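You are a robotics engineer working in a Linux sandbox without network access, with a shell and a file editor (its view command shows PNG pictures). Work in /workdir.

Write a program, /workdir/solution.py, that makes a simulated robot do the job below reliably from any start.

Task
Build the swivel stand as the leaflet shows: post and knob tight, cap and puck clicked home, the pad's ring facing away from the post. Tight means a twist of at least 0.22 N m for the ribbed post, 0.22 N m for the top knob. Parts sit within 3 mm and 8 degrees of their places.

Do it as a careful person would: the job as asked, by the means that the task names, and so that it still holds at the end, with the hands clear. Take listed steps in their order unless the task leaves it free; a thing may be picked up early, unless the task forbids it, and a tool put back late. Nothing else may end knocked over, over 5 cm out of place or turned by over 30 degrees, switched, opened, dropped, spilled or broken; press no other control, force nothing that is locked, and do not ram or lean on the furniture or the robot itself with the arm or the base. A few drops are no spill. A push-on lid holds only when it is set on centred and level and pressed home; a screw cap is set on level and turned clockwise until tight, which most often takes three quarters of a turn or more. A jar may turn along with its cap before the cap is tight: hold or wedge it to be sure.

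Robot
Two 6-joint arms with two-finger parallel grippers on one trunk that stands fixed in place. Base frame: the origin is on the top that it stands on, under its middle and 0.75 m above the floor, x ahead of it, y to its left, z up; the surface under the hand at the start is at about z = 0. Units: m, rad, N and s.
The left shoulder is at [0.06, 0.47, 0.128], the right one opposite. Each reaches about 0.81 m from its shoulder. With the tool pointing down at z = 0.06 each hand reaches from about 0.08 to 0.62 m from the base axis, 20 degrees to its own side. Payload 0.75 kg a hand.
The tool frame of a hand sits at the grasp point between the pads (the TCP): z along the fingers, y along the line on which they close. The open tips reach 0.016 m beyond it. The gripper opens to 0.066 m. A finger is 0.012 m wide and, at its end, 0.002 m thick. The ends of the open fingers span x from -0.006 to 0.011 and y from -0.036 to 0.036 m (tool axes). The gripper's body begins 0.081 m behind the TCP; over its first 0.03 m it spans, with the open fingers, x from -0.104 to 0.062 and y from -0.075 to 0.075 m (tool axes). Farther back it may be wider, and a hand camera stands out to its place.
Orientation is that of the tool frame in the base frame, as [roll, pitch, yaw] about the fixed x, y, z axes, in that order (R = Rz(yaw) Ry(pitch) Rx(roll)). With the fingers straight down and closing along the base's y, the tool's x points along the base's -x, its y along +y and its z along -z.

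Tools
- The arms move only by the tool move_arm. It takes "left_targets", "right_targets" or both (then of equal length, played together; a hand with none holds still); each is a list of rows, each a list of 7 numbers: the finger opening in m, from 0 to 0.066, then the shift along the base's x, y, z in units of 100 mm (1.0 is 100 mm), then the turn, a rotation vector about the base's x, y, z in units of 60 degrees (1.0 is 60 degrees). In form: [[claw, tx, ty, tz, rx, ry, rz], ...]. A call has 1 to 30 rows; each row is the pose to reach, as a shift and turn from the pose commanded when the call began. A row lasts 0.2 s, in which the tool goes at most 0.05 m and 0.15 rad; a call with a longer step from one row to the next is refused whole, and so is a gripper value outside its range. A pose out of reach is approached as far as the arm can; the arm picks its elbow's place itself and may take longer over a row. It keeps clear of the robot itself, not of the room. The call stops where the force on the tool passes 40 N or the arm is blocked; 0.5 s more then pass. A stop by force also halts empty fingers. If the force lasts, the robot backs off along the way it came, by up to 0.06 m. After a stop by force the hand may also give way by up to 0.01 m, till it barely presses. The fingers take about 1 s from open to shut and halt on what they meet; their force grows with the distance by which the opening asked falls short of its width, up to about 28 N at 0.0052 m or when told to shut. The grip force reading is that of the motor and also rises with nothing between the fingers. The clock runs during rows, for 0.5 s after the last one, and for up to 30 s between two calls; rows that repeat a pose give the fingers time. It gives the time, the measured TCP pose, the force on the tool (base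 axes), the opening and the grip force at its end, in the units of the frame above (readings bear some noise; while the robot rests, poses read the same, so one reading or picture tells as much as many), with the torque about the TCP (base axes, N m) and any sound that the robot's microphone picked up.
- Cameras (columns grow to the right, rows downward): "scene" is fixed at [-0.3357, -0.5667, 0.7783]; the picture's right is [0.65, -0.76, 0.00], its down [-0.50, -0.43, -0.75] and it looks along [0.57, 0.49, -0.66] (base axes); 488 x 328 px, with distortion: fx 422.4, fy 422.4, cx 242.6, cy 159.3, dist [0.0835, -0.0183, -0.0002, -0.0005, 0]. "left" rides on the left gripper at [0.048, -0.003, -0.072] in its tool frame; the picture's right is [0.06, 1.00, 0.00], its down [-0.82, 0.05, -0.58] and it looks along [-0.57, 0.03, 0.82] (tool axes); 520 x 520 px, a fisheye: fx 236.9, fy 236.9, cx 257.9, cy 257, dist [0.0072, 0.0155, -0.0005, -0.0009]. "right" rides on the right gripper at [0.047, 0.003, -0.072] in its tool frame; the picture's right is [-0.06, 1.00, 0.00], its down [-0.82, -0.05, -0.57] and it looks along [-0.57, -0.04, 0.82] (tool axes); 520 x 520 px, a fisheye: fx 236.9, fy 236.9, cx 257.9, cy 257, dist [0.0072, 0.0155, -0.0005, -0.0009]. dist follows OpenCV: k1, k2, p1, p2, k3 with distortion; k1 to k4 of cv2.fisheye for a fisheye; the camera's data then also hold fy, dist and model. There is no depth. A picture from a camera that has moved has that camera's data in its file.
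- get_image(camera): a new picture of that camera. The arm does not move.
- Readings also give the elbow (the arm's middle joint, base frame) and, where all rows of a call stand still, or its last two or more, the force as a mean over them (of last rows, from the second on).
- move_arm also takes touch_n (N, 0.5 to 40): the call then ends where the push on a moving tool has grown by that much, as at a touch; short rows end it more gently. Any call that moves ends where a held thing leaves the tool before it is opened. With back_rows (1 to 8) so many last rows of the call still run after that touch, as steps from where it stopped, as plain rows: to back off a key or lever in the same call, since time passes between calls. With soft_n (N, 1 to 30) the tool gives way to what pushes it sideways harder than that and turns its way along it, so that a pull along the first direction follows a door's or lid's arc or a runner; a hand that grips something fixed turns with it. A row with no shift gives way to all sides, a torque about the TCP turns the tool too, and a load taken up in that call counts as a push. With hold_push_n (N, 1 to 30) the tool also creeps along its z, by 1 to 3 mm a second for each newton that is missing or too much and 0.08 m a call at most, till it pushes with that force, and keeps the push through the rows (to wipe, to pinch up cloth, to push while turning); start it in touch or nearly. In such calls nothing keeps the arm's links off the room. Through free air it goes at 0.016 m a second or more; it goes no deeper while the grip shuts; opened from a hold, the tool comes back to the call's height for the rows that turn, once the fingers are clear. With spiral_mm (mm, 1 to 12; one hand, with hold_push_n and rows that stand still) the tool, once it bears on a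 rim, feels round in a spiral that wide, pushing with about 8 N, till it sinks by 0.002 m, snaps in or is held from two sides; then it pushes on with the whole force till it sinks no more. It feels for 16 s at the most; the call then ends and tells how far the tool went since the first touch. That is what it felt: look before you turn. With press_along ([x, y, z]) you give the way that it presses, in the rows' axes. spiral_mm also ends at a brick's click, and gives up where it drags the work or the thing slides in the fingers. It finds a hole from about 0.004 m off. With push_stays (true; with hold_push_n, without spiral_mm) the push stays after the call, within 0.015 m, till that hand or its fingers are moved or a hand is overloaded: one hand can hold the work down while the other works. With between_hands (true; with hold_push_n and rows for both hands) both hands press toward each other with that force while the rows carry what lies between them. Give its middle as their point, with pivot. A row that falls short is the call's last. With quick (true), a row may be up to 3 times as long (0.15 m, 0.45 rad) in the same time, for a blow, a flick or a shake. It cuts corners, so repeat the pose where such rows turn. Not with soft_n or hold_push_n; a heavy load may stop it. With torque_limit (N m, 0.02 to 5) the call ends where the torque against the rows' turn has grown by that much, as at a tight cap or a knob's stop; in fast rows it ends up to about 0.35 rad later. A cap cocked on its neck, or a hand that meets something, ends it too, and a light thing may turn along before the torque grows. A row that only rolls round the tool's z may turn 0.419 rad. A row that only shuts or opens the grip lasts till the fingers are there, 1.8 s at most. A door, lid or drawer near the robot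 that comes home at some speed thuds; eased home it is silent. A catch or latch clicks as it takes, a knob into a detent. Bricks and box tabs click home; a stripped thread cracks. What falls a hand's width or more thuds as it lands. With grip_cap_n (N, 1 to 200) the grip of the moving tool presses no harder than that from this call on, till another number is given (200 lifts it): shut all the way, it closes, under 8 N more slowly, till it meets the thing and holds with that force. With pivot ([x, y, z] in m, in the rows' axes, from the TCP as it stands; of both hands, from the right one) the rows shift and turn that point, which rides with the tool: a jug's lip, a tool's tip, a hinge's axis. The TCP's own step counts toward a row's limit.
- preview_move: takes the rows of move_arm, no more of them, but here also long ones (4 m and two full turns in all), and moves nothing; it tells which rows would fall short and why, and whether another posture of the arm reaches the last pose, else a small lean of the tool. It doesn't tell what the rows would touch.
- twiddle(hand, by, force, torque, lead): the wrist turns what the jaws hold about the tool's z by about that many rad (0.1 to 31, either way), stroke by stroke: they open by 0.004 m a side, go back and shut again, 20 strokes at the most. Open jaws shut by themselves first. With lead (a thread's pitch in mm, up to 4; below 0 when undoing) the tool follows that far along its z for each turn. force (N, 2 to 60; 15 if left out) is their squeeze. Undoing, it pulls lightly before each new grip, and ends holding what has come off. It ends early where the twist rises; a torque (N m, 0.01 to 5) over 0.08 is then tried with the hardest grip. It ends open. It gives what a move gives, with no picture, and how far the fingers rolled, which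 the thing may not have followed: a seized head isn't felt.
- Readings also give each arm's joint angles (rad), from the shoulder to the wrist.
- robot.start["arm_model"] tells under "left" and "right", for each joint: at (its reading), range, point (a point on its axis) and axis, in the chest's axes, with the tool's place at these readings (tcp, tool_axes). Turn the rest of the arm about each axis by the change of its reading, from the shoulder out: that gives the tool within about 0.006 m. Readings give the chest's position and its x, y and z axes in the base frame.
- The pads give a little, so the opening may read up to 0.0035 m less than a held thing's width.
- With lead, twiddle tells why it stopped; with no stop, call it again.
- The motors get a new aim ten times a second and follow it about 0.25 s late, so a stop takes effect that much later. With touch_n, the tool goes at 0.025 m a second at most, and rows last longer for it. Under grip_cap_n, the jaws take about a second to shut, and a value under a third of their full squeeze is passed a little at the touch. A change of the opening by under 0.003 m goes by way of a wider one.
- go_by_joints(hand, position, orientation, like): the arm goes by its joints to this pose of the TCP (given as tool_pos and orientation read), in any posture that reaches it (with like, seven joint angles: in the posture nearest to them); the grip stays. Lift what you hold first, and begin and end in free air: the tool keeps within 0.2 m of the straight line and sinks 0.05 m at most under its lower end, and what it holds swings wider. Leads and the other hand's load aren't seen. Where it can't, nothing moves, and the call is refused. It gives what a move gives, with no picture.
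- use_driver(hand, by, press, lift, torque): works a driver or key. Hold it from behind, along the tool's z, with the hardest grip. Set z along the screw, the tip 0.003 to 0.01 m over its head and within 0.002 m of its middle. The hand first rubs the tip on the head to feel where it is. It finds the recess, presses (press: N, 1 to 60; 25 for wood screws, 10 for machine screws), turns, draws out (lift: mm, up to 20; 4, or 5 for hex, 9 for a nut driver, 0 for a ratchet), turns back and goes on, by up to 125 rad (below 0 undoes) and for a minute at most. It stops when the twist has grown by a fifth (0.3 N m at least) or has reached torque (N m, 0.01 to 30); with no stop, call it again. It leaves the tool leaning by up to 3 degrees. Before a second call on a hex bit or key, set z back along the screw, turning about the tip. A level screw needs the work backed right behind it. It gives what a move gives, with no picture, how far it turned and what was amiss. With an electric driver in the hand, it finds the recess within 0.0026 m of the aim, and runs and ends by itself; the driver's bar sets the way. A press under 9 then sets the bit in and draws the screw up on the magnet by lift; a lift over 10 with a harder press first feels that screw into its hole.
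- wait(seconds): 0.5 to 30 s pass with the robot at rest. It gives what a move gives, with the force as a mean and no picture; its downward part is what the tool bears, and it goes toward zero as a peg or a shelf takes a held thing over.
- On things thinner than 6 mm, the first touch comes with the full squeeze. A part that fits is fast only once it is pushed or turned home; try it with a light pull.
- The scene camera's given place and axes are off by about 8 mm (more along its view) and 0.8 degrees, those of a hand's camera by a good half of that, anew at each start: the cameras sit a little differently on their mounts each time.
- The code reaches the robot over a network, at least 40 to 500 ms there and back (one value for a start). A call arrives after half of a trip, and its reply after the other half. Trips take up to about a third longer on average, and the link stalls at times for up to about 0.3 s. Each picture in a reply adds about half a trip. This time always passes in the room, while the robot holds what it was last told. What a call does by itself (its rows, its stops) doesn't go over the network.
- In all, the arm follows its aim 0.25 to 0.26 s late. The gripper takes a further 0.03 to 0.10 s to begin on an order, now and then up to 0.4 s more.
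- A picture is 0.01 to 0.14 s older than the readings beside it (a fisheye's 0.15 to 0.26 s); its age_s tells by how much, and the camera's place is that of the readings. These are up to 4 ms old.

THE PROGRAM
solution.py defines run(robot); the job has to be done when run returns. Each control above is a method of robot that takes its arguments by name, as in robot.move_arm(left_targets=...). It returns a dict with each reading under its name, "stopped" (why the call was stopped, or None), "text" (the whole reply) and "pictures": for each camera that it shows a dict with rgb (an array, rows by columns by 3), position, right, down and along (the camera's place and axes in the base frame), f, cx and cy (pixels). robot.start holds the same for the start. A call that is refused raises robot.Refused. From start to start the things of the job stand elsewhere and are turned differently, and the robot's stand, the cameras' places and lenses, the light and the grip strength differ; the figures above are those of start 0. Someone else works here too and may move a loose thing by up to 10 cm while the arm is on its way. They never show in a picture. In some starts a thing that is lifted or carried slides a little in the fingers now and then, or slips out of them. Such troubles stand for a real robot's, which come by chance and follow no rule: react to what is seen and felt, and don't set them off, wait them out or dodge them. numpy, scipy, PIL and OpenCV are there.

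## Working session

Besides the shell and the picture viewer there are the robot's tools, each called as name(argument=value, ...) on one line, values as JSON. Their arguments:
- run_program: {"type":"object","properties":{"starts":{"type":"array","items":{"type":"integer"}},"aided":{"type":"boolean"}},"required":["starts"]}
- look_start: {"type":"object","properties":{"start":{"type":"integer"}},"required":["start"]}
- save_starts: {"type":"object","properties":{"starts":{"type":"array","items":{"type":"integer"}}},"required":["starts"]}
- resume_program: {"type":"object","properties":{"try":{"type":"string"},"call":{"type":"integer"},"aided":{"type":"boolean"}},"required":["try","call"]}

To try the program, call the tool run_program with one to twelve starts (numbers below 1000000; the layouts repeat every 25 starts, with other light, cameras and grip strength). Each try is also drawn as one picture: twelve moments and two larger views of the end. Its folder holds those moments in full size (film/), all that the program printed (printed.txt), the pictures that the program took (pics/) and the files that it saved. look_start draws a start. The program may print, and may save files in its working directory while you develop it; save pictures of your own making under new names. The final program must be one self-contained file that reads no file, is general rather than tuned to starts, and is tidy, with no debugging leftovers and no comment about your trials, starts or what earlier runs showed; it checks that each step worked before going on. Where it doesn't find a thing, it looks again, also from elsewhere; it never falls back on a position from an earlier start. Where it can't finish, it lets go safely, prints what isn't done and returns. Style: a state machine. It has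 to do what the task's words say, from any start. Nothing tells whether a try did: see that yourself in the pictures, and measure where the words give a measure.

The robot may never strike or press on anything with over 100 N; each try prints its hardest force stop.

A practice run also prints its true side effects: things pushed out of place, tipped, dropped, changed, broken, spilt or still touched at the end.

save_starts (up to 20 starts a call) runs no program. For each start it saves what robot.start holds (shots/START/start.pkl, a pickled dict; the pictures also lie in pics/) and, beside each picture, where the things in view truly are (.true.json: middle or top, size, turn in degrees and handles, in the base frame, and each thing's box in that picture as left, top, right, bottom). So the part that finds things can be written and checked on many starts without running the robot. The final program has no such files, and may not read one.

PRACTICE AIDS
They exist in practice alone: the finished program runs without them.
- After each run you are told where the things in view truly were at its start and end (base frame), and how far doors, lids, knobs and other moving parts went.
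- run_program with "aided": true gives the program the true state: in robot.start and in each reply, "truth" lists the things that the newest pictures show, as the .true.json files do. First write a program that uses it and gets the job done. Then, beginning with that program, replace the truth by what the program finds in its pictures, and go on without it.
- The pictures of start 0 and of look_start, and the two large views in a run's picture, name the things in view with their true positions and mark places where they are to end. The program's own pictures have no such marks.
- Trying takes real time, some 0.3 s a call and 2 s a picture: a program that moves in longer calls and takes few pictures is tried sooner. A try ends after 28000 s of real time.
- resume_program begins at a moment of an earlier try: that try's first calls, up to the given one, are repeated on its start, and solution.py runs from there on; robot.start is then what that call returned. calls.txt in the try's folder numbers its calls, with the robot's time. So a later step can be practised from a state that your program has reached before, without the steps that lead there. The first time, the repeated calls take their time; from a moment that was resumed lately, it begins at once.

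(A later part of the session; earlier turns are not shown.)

```bash
cd /workdir && cat src/c_vision.py src/d_arm.py
```

```text
# ---------------------------------------------------------------- hand cameras

# Corners of a finger's outline in the tool frame, for the finger at +y with the gripper shut.
FINGER = np.array([[19.58, 27.51, -41.62], [8.69, 0.2, 16.09], [-1.31, -0.14, 15.26], [-30.49, 8.08, -63.94],
                   [-18.64, 7.22, -45.38], [-20.05, 8.39, -74.71]]) * MM
FINGER_EDGES = ((0, 1, 0.4, 0.95, 16), (1, 2, 0.15, 0.85, 6), (2, 3, 0.03, 0.85, 20), (4, 5, 0.5, 0.85, 6))
FINGER_COVER = np.array([[11.5, -1.5, 18], [-2, -1.7, 16], [-30, 6, -64], [-20, 6, -75], [20, 80, -75],
                         [33, 80, -38], [25, 19, -33]]) * MM


@dataclass(eq=False)
class Body:
    """A rigid thing: its solids, and its pose on its parent (the table, another body or an arm)."""
    kind: str
    solids: list
    local: np.ndarray
    parent: object = None
    slot: slice = None
    missed: bool = False

    def rests_on(self, other):
        """Whether it is the other body or is carried by it."""
        return self is other or isinstance(self.parent, Body) and self.parent.rests_on(other)

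    @property
    def T(self):
        return self.parent.T @ self.local if self.parent else self.local

    @cached_property
    def corners(self):
        return corners(self.solids)

    def effect(self):
        return adjoint(self.T)

    def correct(self, step):
        self.local = self.local @ pose(step[:3], turn(step[3:]))


class Lens:
    """A fisheye lens."""

    def __init__(self, picture):
        self.f, self.centre = picture["f"], np.array([picture["cx"], picture["cy"]])
        self.angle = np.linspace(0, 2.0, 801)
        self.radius = self.f * self.angle * np.polyval([*picture["dist"][::-1], 1], self.angle ** 2)

    def project(self, points):
        off_axis = np.maximum(norm(points[..., :2]), 1e-12)
        radius = np.interp(np.arctan2(off_axis, points[..., 2]), self.angle, self.radius)
        return self.centre + points[..., :2] * (radius / off_axis)[..., None]

    def rays(self, pixels):
        offset = pixels - self.centre
        angle = np.interp(norm(offset), self.radius, self.angle)[..., None]
        return np.concatenate([unit(offset) * np.sin(angle), np.cos(angle)], -1)


def sample(image, pixels, how=cv2.INTER_LINEAR):
    """The image's values at pixels of any array shape."""
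    flat = pixels.reshape(-1, 2).astype(np.float32)
    grid = np.zeros((len(flat) // 256 + 1, 256, 2), np.float32)
    grid.reshape(-1, 2)[:len(flat)] = flat
    values = cv2.remap(image, grid, None, how).reshape(-1, *image.shape[2:])
    return values[:len(flat)].reshape(*pixels.shape[:-1], *image.shape[2:])


def finger_points(corners, opening, side):
    return (corners + [0, opening / 2, 0]) * [1, side, 1]


def find_mount(picture, given, opening):
    """The camera's true pose in the tool frame, from where the fingers' outlines lie in its picture."""
    lens, blue = Lens(picture), picture["rgb"][..., 2].astype(np.float32)
    points, tangents = [], []
    for side in (1, -1):
        corners = finger_points(FINGER, opening, side)
        for a, b, first, last, count in FINGER_EDGES:
            points += [corners[a] + t * (corners[b] - corners[a]) for t in np.linspace(first, last, count)]
            tangents += [side * (corners[b] - corners[a])] * count
    points, tangents = np.array(points), np.array(tangents)

    def outline(twist, shift=0.0):
        return lens.project(apply(inverse(nudged(given, twist)), points + shift))

    twist, prior = np.zeros(6), np.diag(1 / np.repeat([4 * MM, 0.006], 3) ** 2)
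    outward = unit(outline(twist, 1e-3 * tangents) - outline(twist))[:, ::-1] * [-1, 1]
    shifts = np.array(list(itertools.product(np.arange(-14, 15) * MM, repeat=3)))
    pixels, soft = outline(twist, -shifts[:, None]), cv2.GaussianBlur(np.minimum(blue, 120), (0, 0), 2)
    twist[:3] = shifts[(sample(soft, pixels + 3 * outward) - sample(soft, pixels - 3 * outward)).sum(1).argmax()]
    sharp = cv2.GaussianBlur(blue, (0, 0), 0.7)
    for reach in (10, 6, 3, 2):
        track = outline(twist)[:, None] + np.arange(-reach, reach + 0.01, 0.25)[:, None] * outward[:, None]
        slope = sample(sharp, track + 0.75 * outward[:, None]) - sample(sharp, track - 0.75 * outward[:, None])
        found = track[np.arange(len(track)), slope.argmax(1)]
        for _ in range(6):
            errors = ((outline(twist) - found) * outward).sum(1) / 0.4
            J = np.array([((outline(twist + d) - outline(twist)) * outward).sum(1) / 0.4e-6 for d in np.eye(6) * 1e-6])
            weighted = J * (slope.max(1) > 20) / (1 + errors ** 2)
            twist = twist - np.linalg.solve(weighted @ J.T + prior, weighted @ errors + prior @ twist)
    return nudged(given, twist)


class Photo:
    """A hand camera's picture, in colours relative to the table's, and where it is free of fingers."""

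    def __init__(self, picture, arm):
        self.arm, self.q, self.lens, rgb = arm, arm.q, Lens(picture), picture["rgb"]
        self.rgb = rgb  # DEV
        rows, columns = np.indices(rgb.shape[:2])
        off_centre = np.hypot(columns - self.lens.centre[0], rows - self.lens.centre[1]) / self.lens.f
        self.free = ((off_centre < 1.135) & (rows < 455)).astype(np.uint8)
        self.free[:3] = self.free[:, :3] = self.free[:, -3:] = 0
        for side in (1, -1):
            corners = apply(inverse(arm.mount), finger_points(FINGER_COVER, arm.width, side))
            outline = np.linspace(corners, np.roll(corners, -1, 0), 12, axis=1).reshape(-1, 3)
            cv2.fillPoly(self.free, [self.lens.project(outline).round().astype(np.int32)], 0)
        seen = rgb[::3, ::3][self.free[::3, ::3] > 0].astype(np.float32)
        blue = seen[(seen[:, 2] > 1.25 * seen[:, 0]) & (seen[:, 1] > 1.15 * seen[:, 0]) & (seen[:, 2] > 80)]
        table = np.percentile(blue, 60, axis=0) if len(blue) > 50 else (110, 155, 185)
        self.grey_ratio = float(table[2] / table[0])
        self.colour = cv2.GaussianBlur(rgb.astype(np.float32) / np.float32(table), (0, 0), 0.6)

    @property
    def camera(self):
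        return self.arm.true_pose(self.q) @ self.arm.mount

    @cached_property
    def clutter(self):
        """How surely (0 to 1) each pixel shows something other than the bare table."""
        red, _, blue = cv2.split(self.colour)
        bare = ((red < 1.2 * blue) & (red > 0.7 * blue) & (blue > 0.6) & (self.free > 0)).astype(np.float32)
        weight = cv2.blur(bare, (61, 61))
        red, blue = (c * (weight + 0.02) / (cv2.blur(c * bare, (61, 61)) + 0.02) for c in (red, blue))
        greyness = (red / (blue + 0.01) - 1) / (self.grey_ratio - 1)
        return np.clip(np.maximum((greyness - 0.2) / 0.25, (0.56 - blue) / 0.14), 0, 1)

    def shows(self, pixels):
        return sample(self.free, pixels, cv2.INTER_NEAREST) > 0


def cast(bodies, origin, rays):
    """Depth, paint and solid number of what each ray meets first among the bodies."""
    depth, paint, number = np.full(len(rays), np.inf), np.zeros(len(rays), int), np.zeros(len(rays), int)
    for k, (body, solid) in enumerate(((b, s) for b in bodies for s in b.solids), 1):
        T = body.T @ solid.frame
        middle = T[:3, 3] + T[:3, 2] * (solid.low + solid.high) / 2 - origin
        bound = solid.half @ solid.half + (solid.high - solid.low) ** 2 / 4
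        near = np.flatnonzero((rays @ middle) ** 2 > middle @ middle - bound)
        if len(near):
            d, p = solid.cast((origin - T[:3, 3]) @ T[:3, :3], rays[near] @ T[:3, :3])
            first = d < depth[near]
            depth[near[first]], paint[near[first]], number[near[first]] = d[first], p[first], k
    return depth, paint, number


@dataclass
class Edges:
    """Points of a body's outline, each with the plane through the camera in which it was seen."""
    points: np.ndarray
    planes: np.ndarray
    weights: np.ndarray
    expected: float
    codes: np.ndarray = None  # DEV

    def errors(self, camera, T):
        """In pixels."""
        return (unit(apply(inverse(camera) @ T, self.points)) * self.planes).sum(1)

    def normal_equations(self, camera, T, scale):
        """Robust least squares for a twist of the body; scale is the error (pixels) still trusted."""
        levers = self.points @ T[:3, :3].T
        sights = levers + T[:3, 3] - camera[:3, 3]
        pull = self.planes @ camera[:3, :3].T / norm(sights)[:, None]
        errors = (sights * pull).sum(1)
        J = np.hstack([pull, cross(levers, pull)])
        weighted = J.T * (self.weights / (1 + (errors / scale) ** 2) ** 2 / max(scale, 0.8) ** 2)
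        return weighted @ J, weighted @ errors

    def bias(self, camera, T, focal):
        """Covariance of the error in the pose that blur and glare cause, however many points there are."""
        points = apply(T, self.points)
        sight, radius = points.mean(0) - camera[:3, 3], norm(points - points.mean(0)).mean() + MM
        pixel = norm(sight) / focal
        C = np.diag(np.repeat([0.2 * pixel, 0.3 * pixel / radius], 3) ** 2)
        C[:3, :3] += np.outer(sight, sight) * (0.4 * pixel / radius) ** 2
        return C


def agreement(edges, bodies, camera, within=1.0, least=10.0):
    """The share of the bodies' outline that was seen where it is expected; nan if too little is in view."""
    matched = sum(edges[body].weights @ (abs(edges[body].errors(camera, body.T)) < within) for body in bodies)
    expected = sum(edges[body].expected for body in bodies)
    return matched / max(expected, 6.0) if expected >= least else np.nan


def find_edges(photo, camera, wanted, bodies, reach):
    """Look for the outlines of the wanted bodies up to reach pixels from where they are expected."""
    eye, lens, rows = camera[:3, 3], photo.lens, []
    codes = []  # DEV
    for k, body in enumerate(wanted):
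        seen_from = inverse(camera) @ body.T
        for solid in body.solids:
            local_eye = apply(inverse(body.T @ solid.frame), eye)
            for shape in filter(None, (solid, solid.hole)):
                marks = shape.marks(local_eye, 3.5 * norm(local_eye - UP * solid.high) / lens.f)
                places, tangents = shape.points(marks)
                rows.append(np.c_[places, apply(seen_from, places), tangents @ seen_from[:3, :3].T,
                                  np.full(len(marks), k)])
                codes.append(np.c_[marks, np.full((len(marks), 2), [body.solids.index(solid), shape is not solid])])  # DEV
    rows = np.vstack(rows)
    codes = np.vstack(codes)[photo.shows(lens.project(rows[:, 3:6]))]  # DEV
    rows = rows[photo.shows(lens.project(rows[:, 3:6]))]
    pixels = lens.project(rows[:, 3:6])
    along = unit(lens.project(rows[:, 3:6] + 1e-4 * rows[:, 6:9]) - pixels)
    across = along[:, ::-1] * [1, -1]

    flanks = lens.rays(np.vstack([pixels - 0.7 * across, pixels + 0.7 * across])) @ camera[:3, :3].T
    depth, paint, number = (a.reshape(2, -1) for a in cast(bodies, eye, flanks))
    distance = norm(rows[:, 3:6])
    keep = (paint[0] != paint[1]) & (depth.min(0) > distance * 0.96 - 2 * MM) & (depth.min(0) < distance + 4 * MM)
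    keep |= (number[0] != number[1]) & (abs(depth.min(0) - distance) < 2 * MM) & (depth.max(0) > distance + 1.5 * MM)
    shade = np.where(depth[0] < depth[1], -0.1, 0.1)[keep, None]
    rows, pixels, along, across, paint = rows[keep], pixels[keep], along[keep], across[keep], paint[:, keep]
    codes = codes[keep]  # DEV
    contrast = np.where((paint[0] == paint[1])[:, None], shade, COLOURS[paint[1]] - COLOURS[paint[0]])
    worth = np.clip(norm(contrast) / 0.8, 0.25, 1) * np.where(paint.sum(0) == STEEL_SIDE + TABLE, 0.3, 1)

    offsets = np.arange(-reach - 1, reach + 1.01, 0.5)
    track = pixels[:, None] + offsets[:, None] * across[:, None]
    profile = sum(sample(photo.colour, track + d * along[:, None], cv2.INTER_CUBIC) for d in (-1, 0, 1)) / 3
    slope = profile[:, 2:] - profile[:, :-2]
    strength = norm(slope)
    right_way = np.clip(2.5 * (slope * unit(contrast)[:, None]).sum(2) / (strength + 1e-9), 0, 1)
    before, at, after = strength[:, :-2], strength[:, 1:-1], strength[:, 2:]
    merit = (np.sqrt(at) * right_way[:, 1:-1] * np.exp(-0.7 * (offsets[2:-2] / reach) ** 2)
             * ((at >= before) & (at > after) & (at > 0.012) & photo.shows(track[:, 2:-2])))
    best = np.arange(len(rows)), merit.argmax(1)
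    bend = np.minimum(before[best] - 2 * at[best] + after[best], -1e-9)
    offset = offsets[2:-2][best[1]] + np.clip(0.25 * (before[best] - after[best]) / bend, -0.5, 0.5)
    found = pixels + offset[:, None] * across
    planes = cross(lens.rays(found - along / 2), lens.rays(found + along / 2))
    planes /= (planes * lens.rays(found + across)).sum(1)[:, None]
    weights = worth * np.minimum(1, at[best] / (0.06 * worth + 0.01)) * (merit[best] > 0)

    edges = {}
    for k, body in enumerate(wanted):
        own = rows[:, 9] == k
        hit = own & (weights > 0)
        edges[body] = Edges(rows[hit, :3], planes[hit], weights[hit], worth[own].sum())
        edges[body].codes = codes[hit]  # DEV
    return edges


# ---------------------------------------------------------------- arms

SLACK = np.array([4.0, 12.5, 6, 3, 3.5, 6]) * 1e-3
STIFFNESS = np.array([120.0, 210, 190, 25, 50, 20])
SHOULDER_ONLY = np.eye(6)[1]
ROW_SHIFT, ROW_TURN, ROW_ROLL, MAX_ROWS = 0.046, 0.138, 0.38, 30


class Setback(Exception):
    """A step did not go as planned; the state machine looks again and tries anew."""


def camera_pose(picture):
    u, _, v = np.linalg.svd(np.stack([picture["right"], picture["down"], picture["along"]], 1))
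    return pose(picture["position"], u @ v)


class Arm:
    """One arm: its readings, the errors between them and the truth, and the play that friction causes."""
    kind, parent, anchored, hover, heard = "arm", None, False, 0.0, ""

    def __init__(self, robot, hand):
        self.robot, self.hand, self.slot = robot, hand, None
        self.offsets, self.drift, self.base = np.zeros(6), np.zeros(6), np.eye(4)
        self.read(robot.start)
        picture = robot.start["pictures"][hand]
        self.mount = find_mount(picture, inverse(forward(hand, self.q)) @ camera_pose(picture), self.width)
        self.aim, self.opening = self.q.copy(), OPEN
        self.bias, self.slack = np.zeros(6), SLACK.copy()

    # ---- from readings to the truth

    def true_pose(self, q):
        return self.base @ forward(self.hand, q + self.offsets + self.drift)

    def joints(self, T):
        """The joint readings at which the tool truly is at T."""
        return joints_for(self.hand, inverse(self.base) @ T) - self.offsets - self.drift

    def margin(self, T):
        """How far (rad) the tightest joint is from its limit; below zero T is out of reach."""
        q = self.joints(T)
        return min((q - JOINT_MIN).min(), (JOINT_MAX - q).min())

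    def effect(self, q=None):
        _, axes, points = joint_axes(self.hand, (self.q if q is None else q) + self.offsets + self.drift)
        joints = adjoint(self.base) @ np.vstack([cross(points, axes).T, axes.T])
        return np.hstack([joints, joints, adjoint(self.base @ pose(SHOULDER[self.hand]))])

    def correct(self, step):
        shoulder = SHOULDER[self.hand]
        self.offsets, self.drift = self.offsets + step[:6], self.drift + step[6:12]
        self.base = self.base @ pose(shoulder + step[12:15], turn(step[15:])) @ pose(-shoulder)
        self.T = self.true_pose(self.q)

    def read(self, reply):
        R = Rotation.from_euler("xyz", reply[f"{self.hand}_orientation"]).as_matrix()
        self.reply, self.width = reply, reply[f"{self.hand}_grip_width"]
        self.heard += str(reply.get("heard") or "")
        self.q = joints_for(self.hand, pose(reply[f"{self.hand}_tool_pos"], R))
        self.T = self.true_pose(self.q)

    def photograph(self):
        reply = self.robot.get_image(camera=self.hand)
        self.heard += str(reply.get("heard") or "")
        return Photo(reply["pictures"][self.hand], self)

    # ---- moving

    def timed(self, aims, pace):
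        """Rows of joint angles along a polyline of aims, eased at both ends."""
        aims = np.vstack([self.aim, aims])
        poses = [forward(self.hand, aim) for aim in aims]
        steps = np.array([twist_between(a, b) for a, b in zip(poses, poses[1:])])
        times = np.r_[0, np.cumsum(np.maximum(norm(steps[:, :3]) / ROW_SHIFT, norm(steps[:, 3:]) / ROW_TURN) + 1e-9)]
        speeds = np.ones(1)
        while speeds.sum() * 0.2 * pace < times[-1]:
            ramp = np.arange(len(speeds) + 1)
            speeds = np.minimum(1 + 2 * np.minimum(ramp, ramp[::-1]), 5)
        marks = np.cumsum(speeds) / speeds.sum() * times[-1]
        return list(np.stack([np.interp(marks, times, column) for column in aims.T], 1))

    def play(self, rows):
        for first in range(0, len(rows), MAX_ROWS):
            start, part = forward(self.hand, self.aim), rows[first:first + MAX_ROWS]
            twists = np.array([twist_between(start, forward(self.hand, aim)) for aim in part])
            targets = np.c_[np.full(len(part), self.opening), twists[:, :3] * 10, twists[:, 3:] / (60 * DEG)]
            self.read(self.robot.move_arm(**{f"{self.hand}_targets": targets.tolist()}))
            self.aim = part[-1].copy()
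            if self.reply["stopped"]:
                self.aim, self.anchored = self.q + self.bias, False
                raise Setback(f"the {self.hand} arm {self.reply['stopped']}")

    def follow(self, path, pace=1.0, free=True):
        """Take the joints through the path, each led by its friction. In free air that lead is then learnt
        from where they got to, and taken off again so that they don't creep."""
        start, place, aim, aims = self.q, self.q, self.aim, []
        heading = np.zeros(6)
        for q in path:
            moves = abs(q - place) > (1e-6 if q is path[-1] else 0.003)
            heading = np.where(moves, np.sign(q - place), heading)
            lead = self.bias + heading * self.slack
            if not aims:
                aims.append(np.where(moves, place + lead, aim))
            place, aim = np.where(moves, q, place), np.where(moves, q + lead, aim)
            aims.append(aim)
        self.play(self.timed(aims, pace) + ([aim, aim, aim - heading * self.slack] if free else [aim]))
        if free:
            surprise, long_way = (place - self.q) * abs(heading), min(1.0, abs(self.q - start).max() / 0.3)
            self.bias += surprise * (0.4 + 0.6 * long_way)
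            self.slack = np.clip(self.slack + heading * surprise * 0.4 * (1 - long_way), 0.3 * SLACK, 2.2 * SLACK)

    def line(self, q, T):
        """Joint angles along the straight way from the posture q to the pose T."""
        goal = self.joints(T)
        unrolled = [self.true_pose(np.r_[end[:5], 0]) for end in (q, goal)]
        twist = twist_between(*unrolled)
        count = int(max(norm(twist[:3]) / 0.02, norm(twist[3:]) / 0.1, abs(goal[5] - q[5]) / 0.15)) + 1
        return [np.r_[self.joints(nudged(unrolled[0], share * twist))[:5], q[5] + share * (goal[5] - q[5])]
                for share in np.arange(1, count + 1) / count]

    def go(self, *poses, pace=1.0, free=True):
        path = [self.q]
        for T in poses:
            path += self.line(path[-1], T)
        self.follow(path[1:], pace, free)

    def trim(self, q, T, point, level, exact=()):
        """The joint steps from q that bring a point of the tool to its place at T. Each joint that moves
        lands a little off, so as few as will do are moved."""
        now = self.true_pose(q)
        here = pose(apply(now, point), now[:3, :3])
        weights = 1 / np.array([0.2 * MM, 0.2 * MM, level, 0.008, 0.008, 0.008])
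        J = weights[:, None] * (adjoint(pose(-here[:3, 3])) @ self.effect(q)[:, :6])
        error = weights * twist_between(here, pose(apply(T, point), T[:3, :3]))
        loaded = np.clip((self.aim - self.q - self.bias) / self.slack, -1, 1)
        rough, choices = np.isin(range(6), exact, invert=True), []
        for used in itertools.product((0, 1), repeat=6):
            if any(used * rough):
                step = np.linalg.lstsq(J * used, error, rcond=1e-9)[0] * used
                scatter = used * rough * norm(J.T) * (0.5e-3 + 0.06 * self.slack * abs(np.sign(step) - loaded))
                choices.append((norm(J @ step - error) ** 2 + norm(scatter) ** 2, step))
        return min(choices, key=lambda choice: choice[0])[1]

    def is_at(self, q, T, point, within, level):
        now = self.true_pose(q)
        error = apply(now, point) - apply(T, point)
        return norm(error[:2]) < within and abs(error[2]) < level and norm(twist_between(now, T)[3:]) < 0.02

    def settle(self, T, point, within, level):
        for _ in range(6):
            if self.is_at(self.q, T, point, within, level):
                return
            self.follow([self.q + self.trim(self.q, T, point, level * 0.2 * MM / within)])

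    def swung(self, q, point, height):
        """The posture in which the shoulder alone has brought a point of the tool to that height."""
        for _ in range(3):
            place = apply(self.true_pose(q), point)
            q = q + SHOULDER_ONLY * (place[2] - height) / norm(place[:2] - SHOULDER[self.hand][:2])
        return q

    def approach(self, T, point, height):
        """Go straight to that height above T, on the arc along which the shoulder swings down to it."""
        self.go(self.true_pose(self.swung(self.joints(T), point, apply(T, point)[2] + height)), pace=0.4)

    def swing_down(self, point, height):
        """Lower by one joint, so that the way is the same however friction delays it."""
        self.follow([self.swung(self.q, point, height)], pace=0.15, free=False)

    def swing_up(self, point, height):
        for _ in range(5):
            if apply(self.T, point)[2] < height:
                self.follow([self.swung(self.q, point, height + 3 * MM)], pace=0.3)

    def line_up(self, T, point, within):
        """Trim the other joints until a swing of the shoulder will bring the point to its place at T."""
        for attempt in range(8):
            self.swing_up(point, apply(T, point)[2] + 2 * MM)
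            q = self.swung(self.q, point, apply(T, point)[2])
            if self.is_at(q, T, point, within * (1 + attempt / 6), MM):
                return
            self.follow([self.q + self.trim(q, T, point, 0.2 * MM, exact=[1]) * (1 - SHOULDER_ONLY)])

    def press(self, force):
        """Push straight down on what the hand rests on, with about that force and no other load."""
        roll = self.aim[5]
        aim = self.q + self.bias - jacobian(self.hand, self.q + self.offsets)[2] * force / STIFFNESS
        self.play(self.timed([np.r_[aim[:5], roll if force else aim[5]]], 0.3))

    @property
    def roll(self):
        """The wrist's angle, clockwise from above."""
        return SIDE[self.hand] * self.aim[5]

    def roll_to(self, angle, pace=1.0):
        """Turn the wrist alone; gives the torque (N m) that then holds it back."""
        count = int(abs(angle - self.roll) / (ROW_ROLL * pace)) + 1
        self.play(np.linspace(self.aim, np.r_[self.aim[:5], SIDE[self.hand] * angle], count + 1)[1:])
        return self.reply[f"{self.hand}_torque"][2]

    def open_to(self, opening):
        self.opening = float(np.clip(opening, 0, OPEN))
        self.play([self.aim] * 2)

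    def anchor(self):
        """Command the present pose outright, so that the aim is known exactly."""
        T = forward(self.hand, self.aim)
        self.read(self.robot.go_by_joints(hand=self.hand, position=T[:3, 3].tolist(),
                                          orientation=Rotation.from_matrix(T[:3, :3]).as_euler("xyz").tolist(),
                                          like=np.insert(self.aim, 2, 0).tolist()))
        self.anchored = True
```

```bash
cd /workdir && cat src/e_world.py src/f_find.py
```

```text
# ---------------------------------------------------------------- what is known of the scene

TABLE_LOW, TABLE_HIGH = np.array([-0.05, -0.60]), np.array([0.71, 0.61])
DRIFT = np.array([1.0, 1.2, 1.2, 2.5, 2.5, 2.5]) * 1e-3
ARM_PRIOR = np.r_[0.012, 0.012, 0.012, 0.045, 0.03, 0.035, DRIFT, [6 * MM] * 3, 0.004, 0.004, 0]
PINCH = np.array([3.0, 0, 11]) * MM
# How a part may have moved in the fingers between two looks, in the tool's axes.
SLIP = np.array([0.6 * MM, 0.15 * MM, 0.6 * MM, 0.3 * DEG, 1.5 * DEG, 0.3 * DEG])
SEEN = 0.4
SCENERY = ("leaflet", "holder")
FIXTURES = ((np.zeros(2), 0.06), (SHOULDER["left"][:2], 0.10), (SHOULDER["right"][:2], 0.10))


def spread(sideways, yaw=0.0, height=0.0, tilt=0.0):
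    """Standard deviations of a pose, from mm and degrees."""
    return np.r_[np.array([sideways, sideways, height]) * MM, np.array([tilt, tilt, yaw]) * DEG]


def covariance(node, sigma):
    """Of a node's unknowns. A body's spread is given in its parent's axes, a held one's about the finger tips."""
    axes = np.eye(len(sigma))
    if isinstance(node, Body):
        axes = adjoint(inverse(node.local) @ pose(PINCH if isinstance(node.parent, Arm) else node.local[:3, 3]))
    return axes @ np.diag(sigma ** 2) @ axes.T


def strayed(body):
    """Poses on its parent to which a body may have moved a short way, and the spread about each."""
    if isinstance(body.parent, Arm):
        slips = [(0, 0, a) for a in (0, 10, -10, 20, -20)] + [(4, 0, 0), (-4, 0, 0), (0, 4, 0), (0, -4, 0)]
        moves = [pose(PINCH + np.array([x, 0, z]) * MM, ry(a * DEG)) @ pose(-PINCH) for x, z, a in slips]
        return [move @ body.local for move in moves], 4 * SLIP
    if not body.parent:
        shifts = itertools.product((-8 * MM, 0, 8 * MM), (-8 * MM, 0, 8 * MM), [0])
        return [shifted(body.local, shift) for shift in shifts], spread(5, 8)
    if body.kind == "collar":
        return [body.local @ pose(R=rz(a * DEG)) for a in range(0, 360, 10)], spread(0.7, 6, 1, 1)
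    return None


def on_free_table(points):
    inside = ((points[..., :2] > TABLE_LOW) & (points[..., :2] < TABLE_HIGH)).all(-1)
    return inside & np.all([norm(points[..., :2] - middle) > radius for middle, radius in FIXTURES], axis=0)


def ground(camera, rays, height):
    """Where rays of the camera meet a level plane."""
    rays = rays @ camera[:3, :3].T
    return camera[:3, 3] + rays * ((height - camera[2, 3]) / np.minimum(rays[..., 2:], -0.05))


def small_blobs(photo):
    """Rays to the middles of the small things that stand free on the table, and their likely heights."""
    count, labels, stats, middles = cv2.connectedComponentsWithStats((photo.clutter > 0.5).astype(np.uint8))
    cut = np.bincount(labels[cv2.erode(photo.free, np.ones((5, 5), np.uint8)) == 0], minlength=count) > 0
    camera, rays = photo.camera, photo.lens.rays(middles)
    places = ground(camera, rays, 7 * MM)
    distance = norm(places - camera[:3, 3])
    size = stats[:, 2:4].max(1) * distance / photo.lens.f
    dark = np.bincount(labels.ravel(), photo.colour[..., 0].ravel()) < 0.85 * stats[:, 4]
    good = (~cut & (size > 0.016) & (size < 0.058) & (stats[:, 4] > 0.4 * stats[:, 2] * stats[:, 3])
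            & (distance < 1.8 * camera[2, 3]) & on_free_table(places))
    return rays[good], np.where(dark, 15 * MM, 9 * MM)[good, None]


class World:
    """The bodies, and one Kalman filter over their poses and the arms' errors."""

    def __init__(self, arms):
        self.arms, self.bodies, self.nodes, self.P, self.last_view = arms, [], [], np.zeros((0, 0)), {}
        for arm in arms:
            self.reset(arm, ARM_PRIOR)

    def reset(self, node, sigma):
        if node not in self.nodes:
            node.slot = slice(len(self.P), len(self.P) + len(sigma))
            self.nodes, self.P = self.nodes + [node], np.pad(self.P, (0, len(sigma)))
        self.P[node.slot], self.P[:, node.slot] = 0, 0
        self.loosen(node, sigma)

    def loosen(self, node, sigma):
        self.P[node.slot, node.slot] += covariance(node, sigma)

    def group(self, body):
        return [other for other in self.bodies if other.rests_on(body)]

    def lumped(self, body):
        """The body and what it carries, as one."""
        return Body(body.kind, [s.moved(inverse(body.T) @ b.T) for b in self.group(body) for s in b.solids], body.T)

    def without(self, bodies):
        return [other for other in self.bodies if not any(other.rests_on(body) for body in bodies)]

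    def put(self, body, parent, local, sigma):
        body.parent, body.local, body.missed = parent, local, False
        if body not in self.bodies:
            self.bodies.append(body)
        self.reset(body, sigma)

    def lose(self, body):
        """The body is somewhere on the table, likely near where it was last."""
        self.put(body, None, standing(body.T), spread(4, 4))
        body.missed = True

    def effect(self, node, *posture):
        """The twist of a node, about the base's origin, for each of the filter's unknowns."""
        J = self.effect(node.parent) if node.parent else np.zeros((6, len(self.P)))
        J[:, node.slot] = node.effect(*posture)
        return J

    def correct(self, step):
        for node in self.nodes:
            node.correct(step[node.slot])

    def step(self, H, g, gone):
        """One Gauss-Newton step of an update that has already gone some way from the prior."""
        step = -np.linalg.solve(np.eye(len(g)) + self.P @ H, self.P @ g + gone)
        self.correct(step)
        return gone + step

    def calibrate(self, photos):
        """Find the arms' errors roughly, so that blobs seen in several photos fall on the same spots."""
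        blobs = [small_blobs(photo) for photo in photos]
        source = np.repeat(np.arange(len(photos)), [len(rays) for rays, _ in blobs])
        gone = np.zeros(len(self.P))
        for scale in np.geomspace(30 * MM, 5 * MM, 24):
            places, J = [], []
            for photo, (rays, heights) in zip(photos, blobs):
                camera, effect = photo.camera, self.effect(photo.arm, photo.q)
                for place in ground(camera, rays, heights):
                    sight = place - camera[:3, 3]
                    places.append(place[:2])
                    J.append(np.c_[np.eye(2), -sight[:2] / sight[2]] @ np.c_[np.eye(3), -skew(place)] @ effect)
            places, J = np.array(places), np.array(J)
            pairs = (source[:, None] != source) / (1 + (norm(places[:, None] - places) / scale) ** 2) ** 3
            pairs /= np.sqrt(np.outer(1 + pairs.sum(1), 1 + pairs.sum(1))) * (scale / 7) ** 2
            coupling = np.diag(pairs.sum(1)) - pairs
            H = sum(J[:, k].T @ coupling @ J[:, k] for k in (0, 1))
            gone = self.step(H, sum(J[:, k].T @ coupling @ places[:, k] for k in (0, 1)), gone)
        self.P = np.linalg.solve(np.eye(len(H)) + self.P @ H / 16, self.P)

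    def wander(self, photo):
        """The part of an arm's error that hangs on its posture is forgotten as the arm moves on."""
        arm = photo.arm
        kept = 0.97 * np.exp(-norm(photo.q - self.last_view.get(arm, np.inf)) / 0.4)
        drift = slice(arm.slot.start + 6, arm.slot.start + 12)
        self.P[drift] *= kept
        self.P[:, drift] *= kept
        self.P[drift, drift] += np.diag(DRIFT ** 2) * (1 - kept ** 2)
        arm.correct(np.r_[np.zeros(6), (kept - 1) * arm.drift, np.zeros(6)])
        self.last_view[arm] = photo.q

    def align(self, photo, doubtful):
        """Move everything onto the edges of the bodies not in doubt; gives the way gone, its weight and the edges."""
        gone, present = np.zeros(len(self.P)), self.without([body for body in self.bodies if body.missed])
        for reach in (8, 4, 2):
            edges = find_edges(photo, photo.camera, present, present, reach)
            for _ in range(3):
                H, g = self.evidence(photo, {body: edges[body] for body in self.without(doubtful)}, reach / 2)
                gone = self.step(H, g, gone)
        return gone, H, edges

    def absorb(self, photo):
        """Update everything from one photo; gives the agreement of each body together with what it carries."""
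        self.wander(photo)
        missed = [body for body in self.bodies if body.missed]
        gone, H, edges = self.align(photo, missed)
        suspects = [body for body in self.without(missed)
                    if strayed(body) and agreement(edges, self.group(body), photo.camera) < 0.58]
        if suspects:
            self.correct(-gone)
            gone = self.align(photo, missed + suspects)[0]
            absent = [body for body in suspects if self.refit(photo, body) < 0.3]
            self.correct(-gone)
            gone, H, edges = self.align(photo, missed + absent)
        self.P = np.linalg.solve(np.eye(len(H)) + self.P @ H, self.P)
        self.P = (self.P + self.P.T) / 2
        seen = {body: agreement(edges, self.group(body), photo.camera) for body in edges}
        for body in edges:
            if not body.parent and body.kind not in SCENERY:
                body.missed = agreement(edges, self.group(body), photo.camera, least=20) < 0.25
        trace_photo(self, photo, edges, seen)  # DEV
        return {body: seen.get(body, 0.0) for body in self.bodies}

    def refit(self, photo, body):
        """Fit a body and what it carries to one photo from each pose to which it may have strayed, and move it
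        if one of them does clearly better than its present one. Gives the best agreement."""
        group, camera, present, fits = self.group(body), photo.camera, body.local, []
        near = [other for other in self.bodies if norm(other.T[:2, 3] - body.T[:2, 3]) < 0.15 or other in group]
        starts, sigma = strayed(body)
        for start in [present] + starts:
            body.local = start
            prior = self.P[body.slot, body.slot] if start is present else covariance(body, sigma)
            gone = np.zeros(6)
            for reach in (10, 5, 2):
                edges = find_edges(photo, camera, group, near, reach)
                for _ in range(2):
                    H, g = self.evidence(photo, edges, reach / 2)
                    step = -np.linalg.solve(np.eye(6) + prior @ H[body.slot, body.slot], prior @ g[body.slot] + gone)
                    body.correct(step)
                    gone += step
            fits.append((agreement(edges, group, camera, least=0), body.local))
        score, best = max(fits, key=lambda fit: fit[0])
        body.local = present
        if score < max(SEEN, fits[0][0]) + 0.12:
            return fits[0][0]
        note("      refit", body.kind, fits[0][0], score, twist_between(present, best) * 1e3)  # DEV
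        self.put(body, body.parent, best, sigma / 2)
        return score

    def evidence(self, photo, edges, scale):
        H, g = np.zeros_like(self.P), np.zeros(len(self.P))
        camera, camera_effect = photo.camera, self.effect(photo.arm, photo.q)
        for body, outline in edges.items():
            if len(outline.points) > 5:
                T = body.T
                A = adjoint(pose(-T[:3, 3])) @ (self.effect(body) - camera_effect)
                own_H, own_g = outline.normal_equations(camera, T, scale)
                soften = np.linalg.inv(np.eye(6) + own_H @ outline.bias(camera, T, photo.lens.f))
                H, g = H + A.T @ soften @ own_H @ A, g + A.T @ soften @ own_g
        return H, g


# ---------------------------------------------------------------- finding parts on the table

CELL = 2 * MM
# The turns (degrees) at which a kind's footprint is sought, and further ones that give the same footprint.
FOOTPRINT_TURNS = {"collar": range(0, 360, 10), "link": range(0, 180, 6), "socket": range(0, 180, 30),
                   "holder": range(0, 180, 6), "leaflet": range(-20, 21, 2)}
ALIASES = {"plate": range(0, 90, 15), "stand": range(0, 360, 15), "link": (0, 180), "holder": (0, 180),
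           "socket": (0, 45, 90, 135)}
TALL = ("cradle", "socket", "post")


def hidden_by(bodies, photo):
    """Which pixels of the photo the bodies cover."""
    camera, size = photo.camera, photo.free.shape[0]
    pixels = np.indices((size // 2, size // 2))[::-1].reshape(2, -1).T * 2 + 0.5
    depth = cast(bodies, camera[:3, 3], photo.lens.rays(pixels) @ camera[:3, :3].T)[0]
    covered = np.isfinite(depth).astype(np.uint8).reshape(size // 2, -1)
    return cv2.dilate(cv2.resize(covered, (size, size), interpolation=cv2.INTER_NEAREST), np.ones((5, 5), np.uint8))


def corners(solids):
    return np.vstack([apply(s.frame, list(itertools.product(*np.c_[-s.half, s.half], (s.low, s.high)))) for s in solids])


def turned_on_table(solids, yaw):
    """The pose in which the thing stands on the table's origin with its middle."""
    points = corners(solids)
    return pose(R=rz(yaw)) @ pose((points.min(0) + points.max(0)) * [-0.5, -0.5, 0])


def footprint(solids, T):
    """A template that rewards clutter under the thing and bare table round it."""
    half = int(abs(apply(T, corners(solids))[:, :2]).max() / CELL) + 6
    grid = (np.indices((2 * half + 1,) * 2).reshape(2, -1).T - half) * CELL
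    depth = cast([Body("", solids, T)], 20 * UP, unit(np.c_[grid, np.full(len(grid), -20.0)]))[0]
    inside = np.isfinite(depth).reshape(2 * half + 1, -1).astype(np.float32)
    near, far = (cv2.dilate(inside, cv2.getStructuringElement(cv2.MORPH_ELLIPSE, (n, n))) for n in (3, 11))
    return (inside / inside.sum() - (far - near) / (far - near).sum()) / 2


class Search:
    """Looks for parts in what some photos show besides the bodies already known."""

    def __init__(self, known, photos):
        self.known, self.photos = known, photos
        self.cameras = {photo: photo.camera for photo in photos}
        self.open = {photo: photo.free & ~hidden_by(known, photo) for photo in photos}
        self.low, self.high = self.occupancy(5 * MM), self.occupancy(18 * MM)

    def occupancy(self, height):
        """A plan of the table at that height: 1 for clutter, -1 for none and 0 where no photo tells."""
        grid = np.stack(np.meshgrid(*map(np.arange, TABLE_LOW, TABLE_HIGH, (CELL, CELL)), [height], indexing="ij"), -1)[:, :, 0]
        total = weights = 0
        for photo, camera in self.cameras.items():
            points = apply(inverse(camera), grid)
            pixels = photo.lens.project(points)
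            weight = sample(self.open[photo], pixels, cv2.INTER_NEAREST) * np.minimum(camera[2, 3] / norm(points), 0.85) ** 4
            total, weights = total + weight * sample(photo.clutter, pixels), weights + weight
        sure = np.clip((total / (weights + 1e-9) - 0.55) / 0.25, -1, 1)
        return (sure * np.minimum(1, weights / 0.08) * on_free_table(grid)).astype(np.float32)

    def guesses(self, kind, solids, count):
        plan, yaws = self.high if kind in TALL else self.low, np.array(FOOTPRINT_TURNS.get(kind, (0,))) * DEG
        aliases = ALIASES.get("stand" if kind == "plate" and len(solids) > len(SHAPES[kind]) else kind, (0,))
        matches = np.array([cv2.filter2D(plan, -1, footprint(solids, turned_on_table(solids, yaw)),
                                         borderType=cv2.BORDER_CONSTANT) for yaw in yaws])
        best = matches.max(0)
        for _ in range(count):
            row, column = np.unravel_index(best.argmax(), best.shape)
            if best[row, column] < 0.35:
                return
            yaw, place = yaws[matches[:, row, column].argmax()], np.r_[TABLE_LOW + CELL * np.array([row, column]), 0]
            yield [Body(kind, solids, shifted(turned_on_table(solids, yaw + a * DEG), place)) for a in aliases]
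            cv2.circle(best, (int(column), int(row)), 10, 0, -1)

    def best_photos(self, body, count=4):
        def merit(photo):
            sight = apply(inverse(self.cameras[photo]), body.T[:3, 3] + [[0, 0, 0.01], [0.012, 0, 0], [-0.006, 0.01, 0], [-0.006, -0.01, 0]])
            return sample(self.open[photo], photo.lens.project(sight), cv2.INTER_NEAREST).mean() ** 2 / norm(sight[0])
        return [photo for photo in sorted(self.photos, key=merit, reverse=True)[:count] if merit(photo) > 0]

    def fit(self, body):
        """Slide and turn the body onto the edges near it; gives how well it then explains the photos."""
        photos, edges = self.best_photos(body), []
        bodies = [body] + [other for other in self.known if norm(other.T[:2, 3] - body.T[:2, 3]) < 0.25]
        prior = np.diag(spread(6, 15) ** 2)
        for reach in (6, 3, 2):
            edges = [(self.cameras[p], find_edges(p, self.cameras[p], [body], bodies, reach)) for p in photos]
            for _ in range(3):
                terms = [e[body].normal_equations(camera, body.T, reach / 2) for camera, e in edges]
                H, g = sum((t[0] for t in terms), np.zeros((6, 6))), sum((t[1] for t in terms), np.zeros(6))
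                body.local = nudged(body.local, -np.linalg.solve(np.eye(6) + prior @ H, prior @ g))
        outline = np.mean([agreement(e, [body], camera, 1.5, 0) for camera, e in edges] or 0)
        paint = np.mean([self.likeness(body, photo) for photo in photos] or 0)
        body.detail = outline, paint  # DEV
        return (outline + paint) / 2

    def likeness(self, body, photo):
        """How well (0 to 1) the colours on and round the body suit its paints."""
        camera = self.cameras[photo]
        outline = photo.lens.project(apply(inverse(camera) @ body.T, body.corners))
        low, high = (np.clip(a, 0, len(photo.free) - 1).astype(int) for a in (outline.min(0) - 7, outline.max(0) + 7))
        window = np.s_[low[1]:high[1] + 1, low[0]:high[0] + 1]
        pixels = np.mgrid[window][::-1].transpose(1, 2, 0)
        paint = cast([body], camera[:3, 3], photo.lens.rays(pixels.reshape(-1, 2)) @ camera[:3, :3].T)[1].reshape(pixels.shape[:2])
        red, green, blue = cv2.split(photo.colour[window])
        clutter, usable = photo.clutter[window], self.open[photo][window] > 0
        near, far = (cv2.dilate((paint > 0).astype(np.uint8), np.ones((n, n), np.uint8)) > 0 for n in (3, 11))
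        dark, reddish = np.clip((0.95 - red) / 0.2, 0, 1), np.clip(red / (green + 0.01) - 1.8, 0, 1)
        bright = np.clip((red - 0.6) / 0.3, 0, 1) * clutter * (1 - reddish)
        white = np.exp(-0.5 * ((blue - 1.13) / 0.14) ** 2)
        suits = np.select([(paint == DARK) | (paint == DARK_SIDE), paint == WHITE, paint == STEEL, paint == RED, paint >= CREAM],
                          [dark, bright * (0.4 + 0.6 * white), bright * (1 - 0.3 * white), reddish, bright], -1)
        on, beside = usable & (suits >= 0), usable & far & ~near
        return suits[on].sum() / (on.sum() + 1) * (1 - clutter[beside].sum() / (beside.sum() + 1))

    def find(self, wanted, least):
        """A pose for as many of the wanted bodies as can be made out with at least that score."""
        spots, fits = [], {}
        for kind, solids in {body.kind: body.solids for body in wanted}.items():
            for trials in self.guesses(kind, solids, len(wanted) + 3):
                score, body = max(((self.fit(body), body) for body in trials), key=lambda fit: fit[0])
                spot = next((k for k, p in enumerate(spots) if norm(p - body.T[:2, 3]) < 0.02), len(spots))
                spots[spot:spot + 1] = spots[spot:spot + 1] or [body.T[:2, 3]]
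                if score > fits.get((kind, spot), (least,))[0]:
                    fits[kind, spot] = score, body.T
        scores = np.array([[fits.get((body.kind, k), (0,))[0] for k in range(len(spots))] for body in wanted])
        self.fits = fits  # DEV
        note("   search", [(wanted[i].kind, round(float(scores[i, k]), 2)) for i, k in zip(*linear_sum_assignment(-scores))])  # DEV
        return {i: fits[wanted[i].kind, k][1] for i, k in zip(*linear_sum_assignment(-scores)) if scores[i, k] > 0}
```

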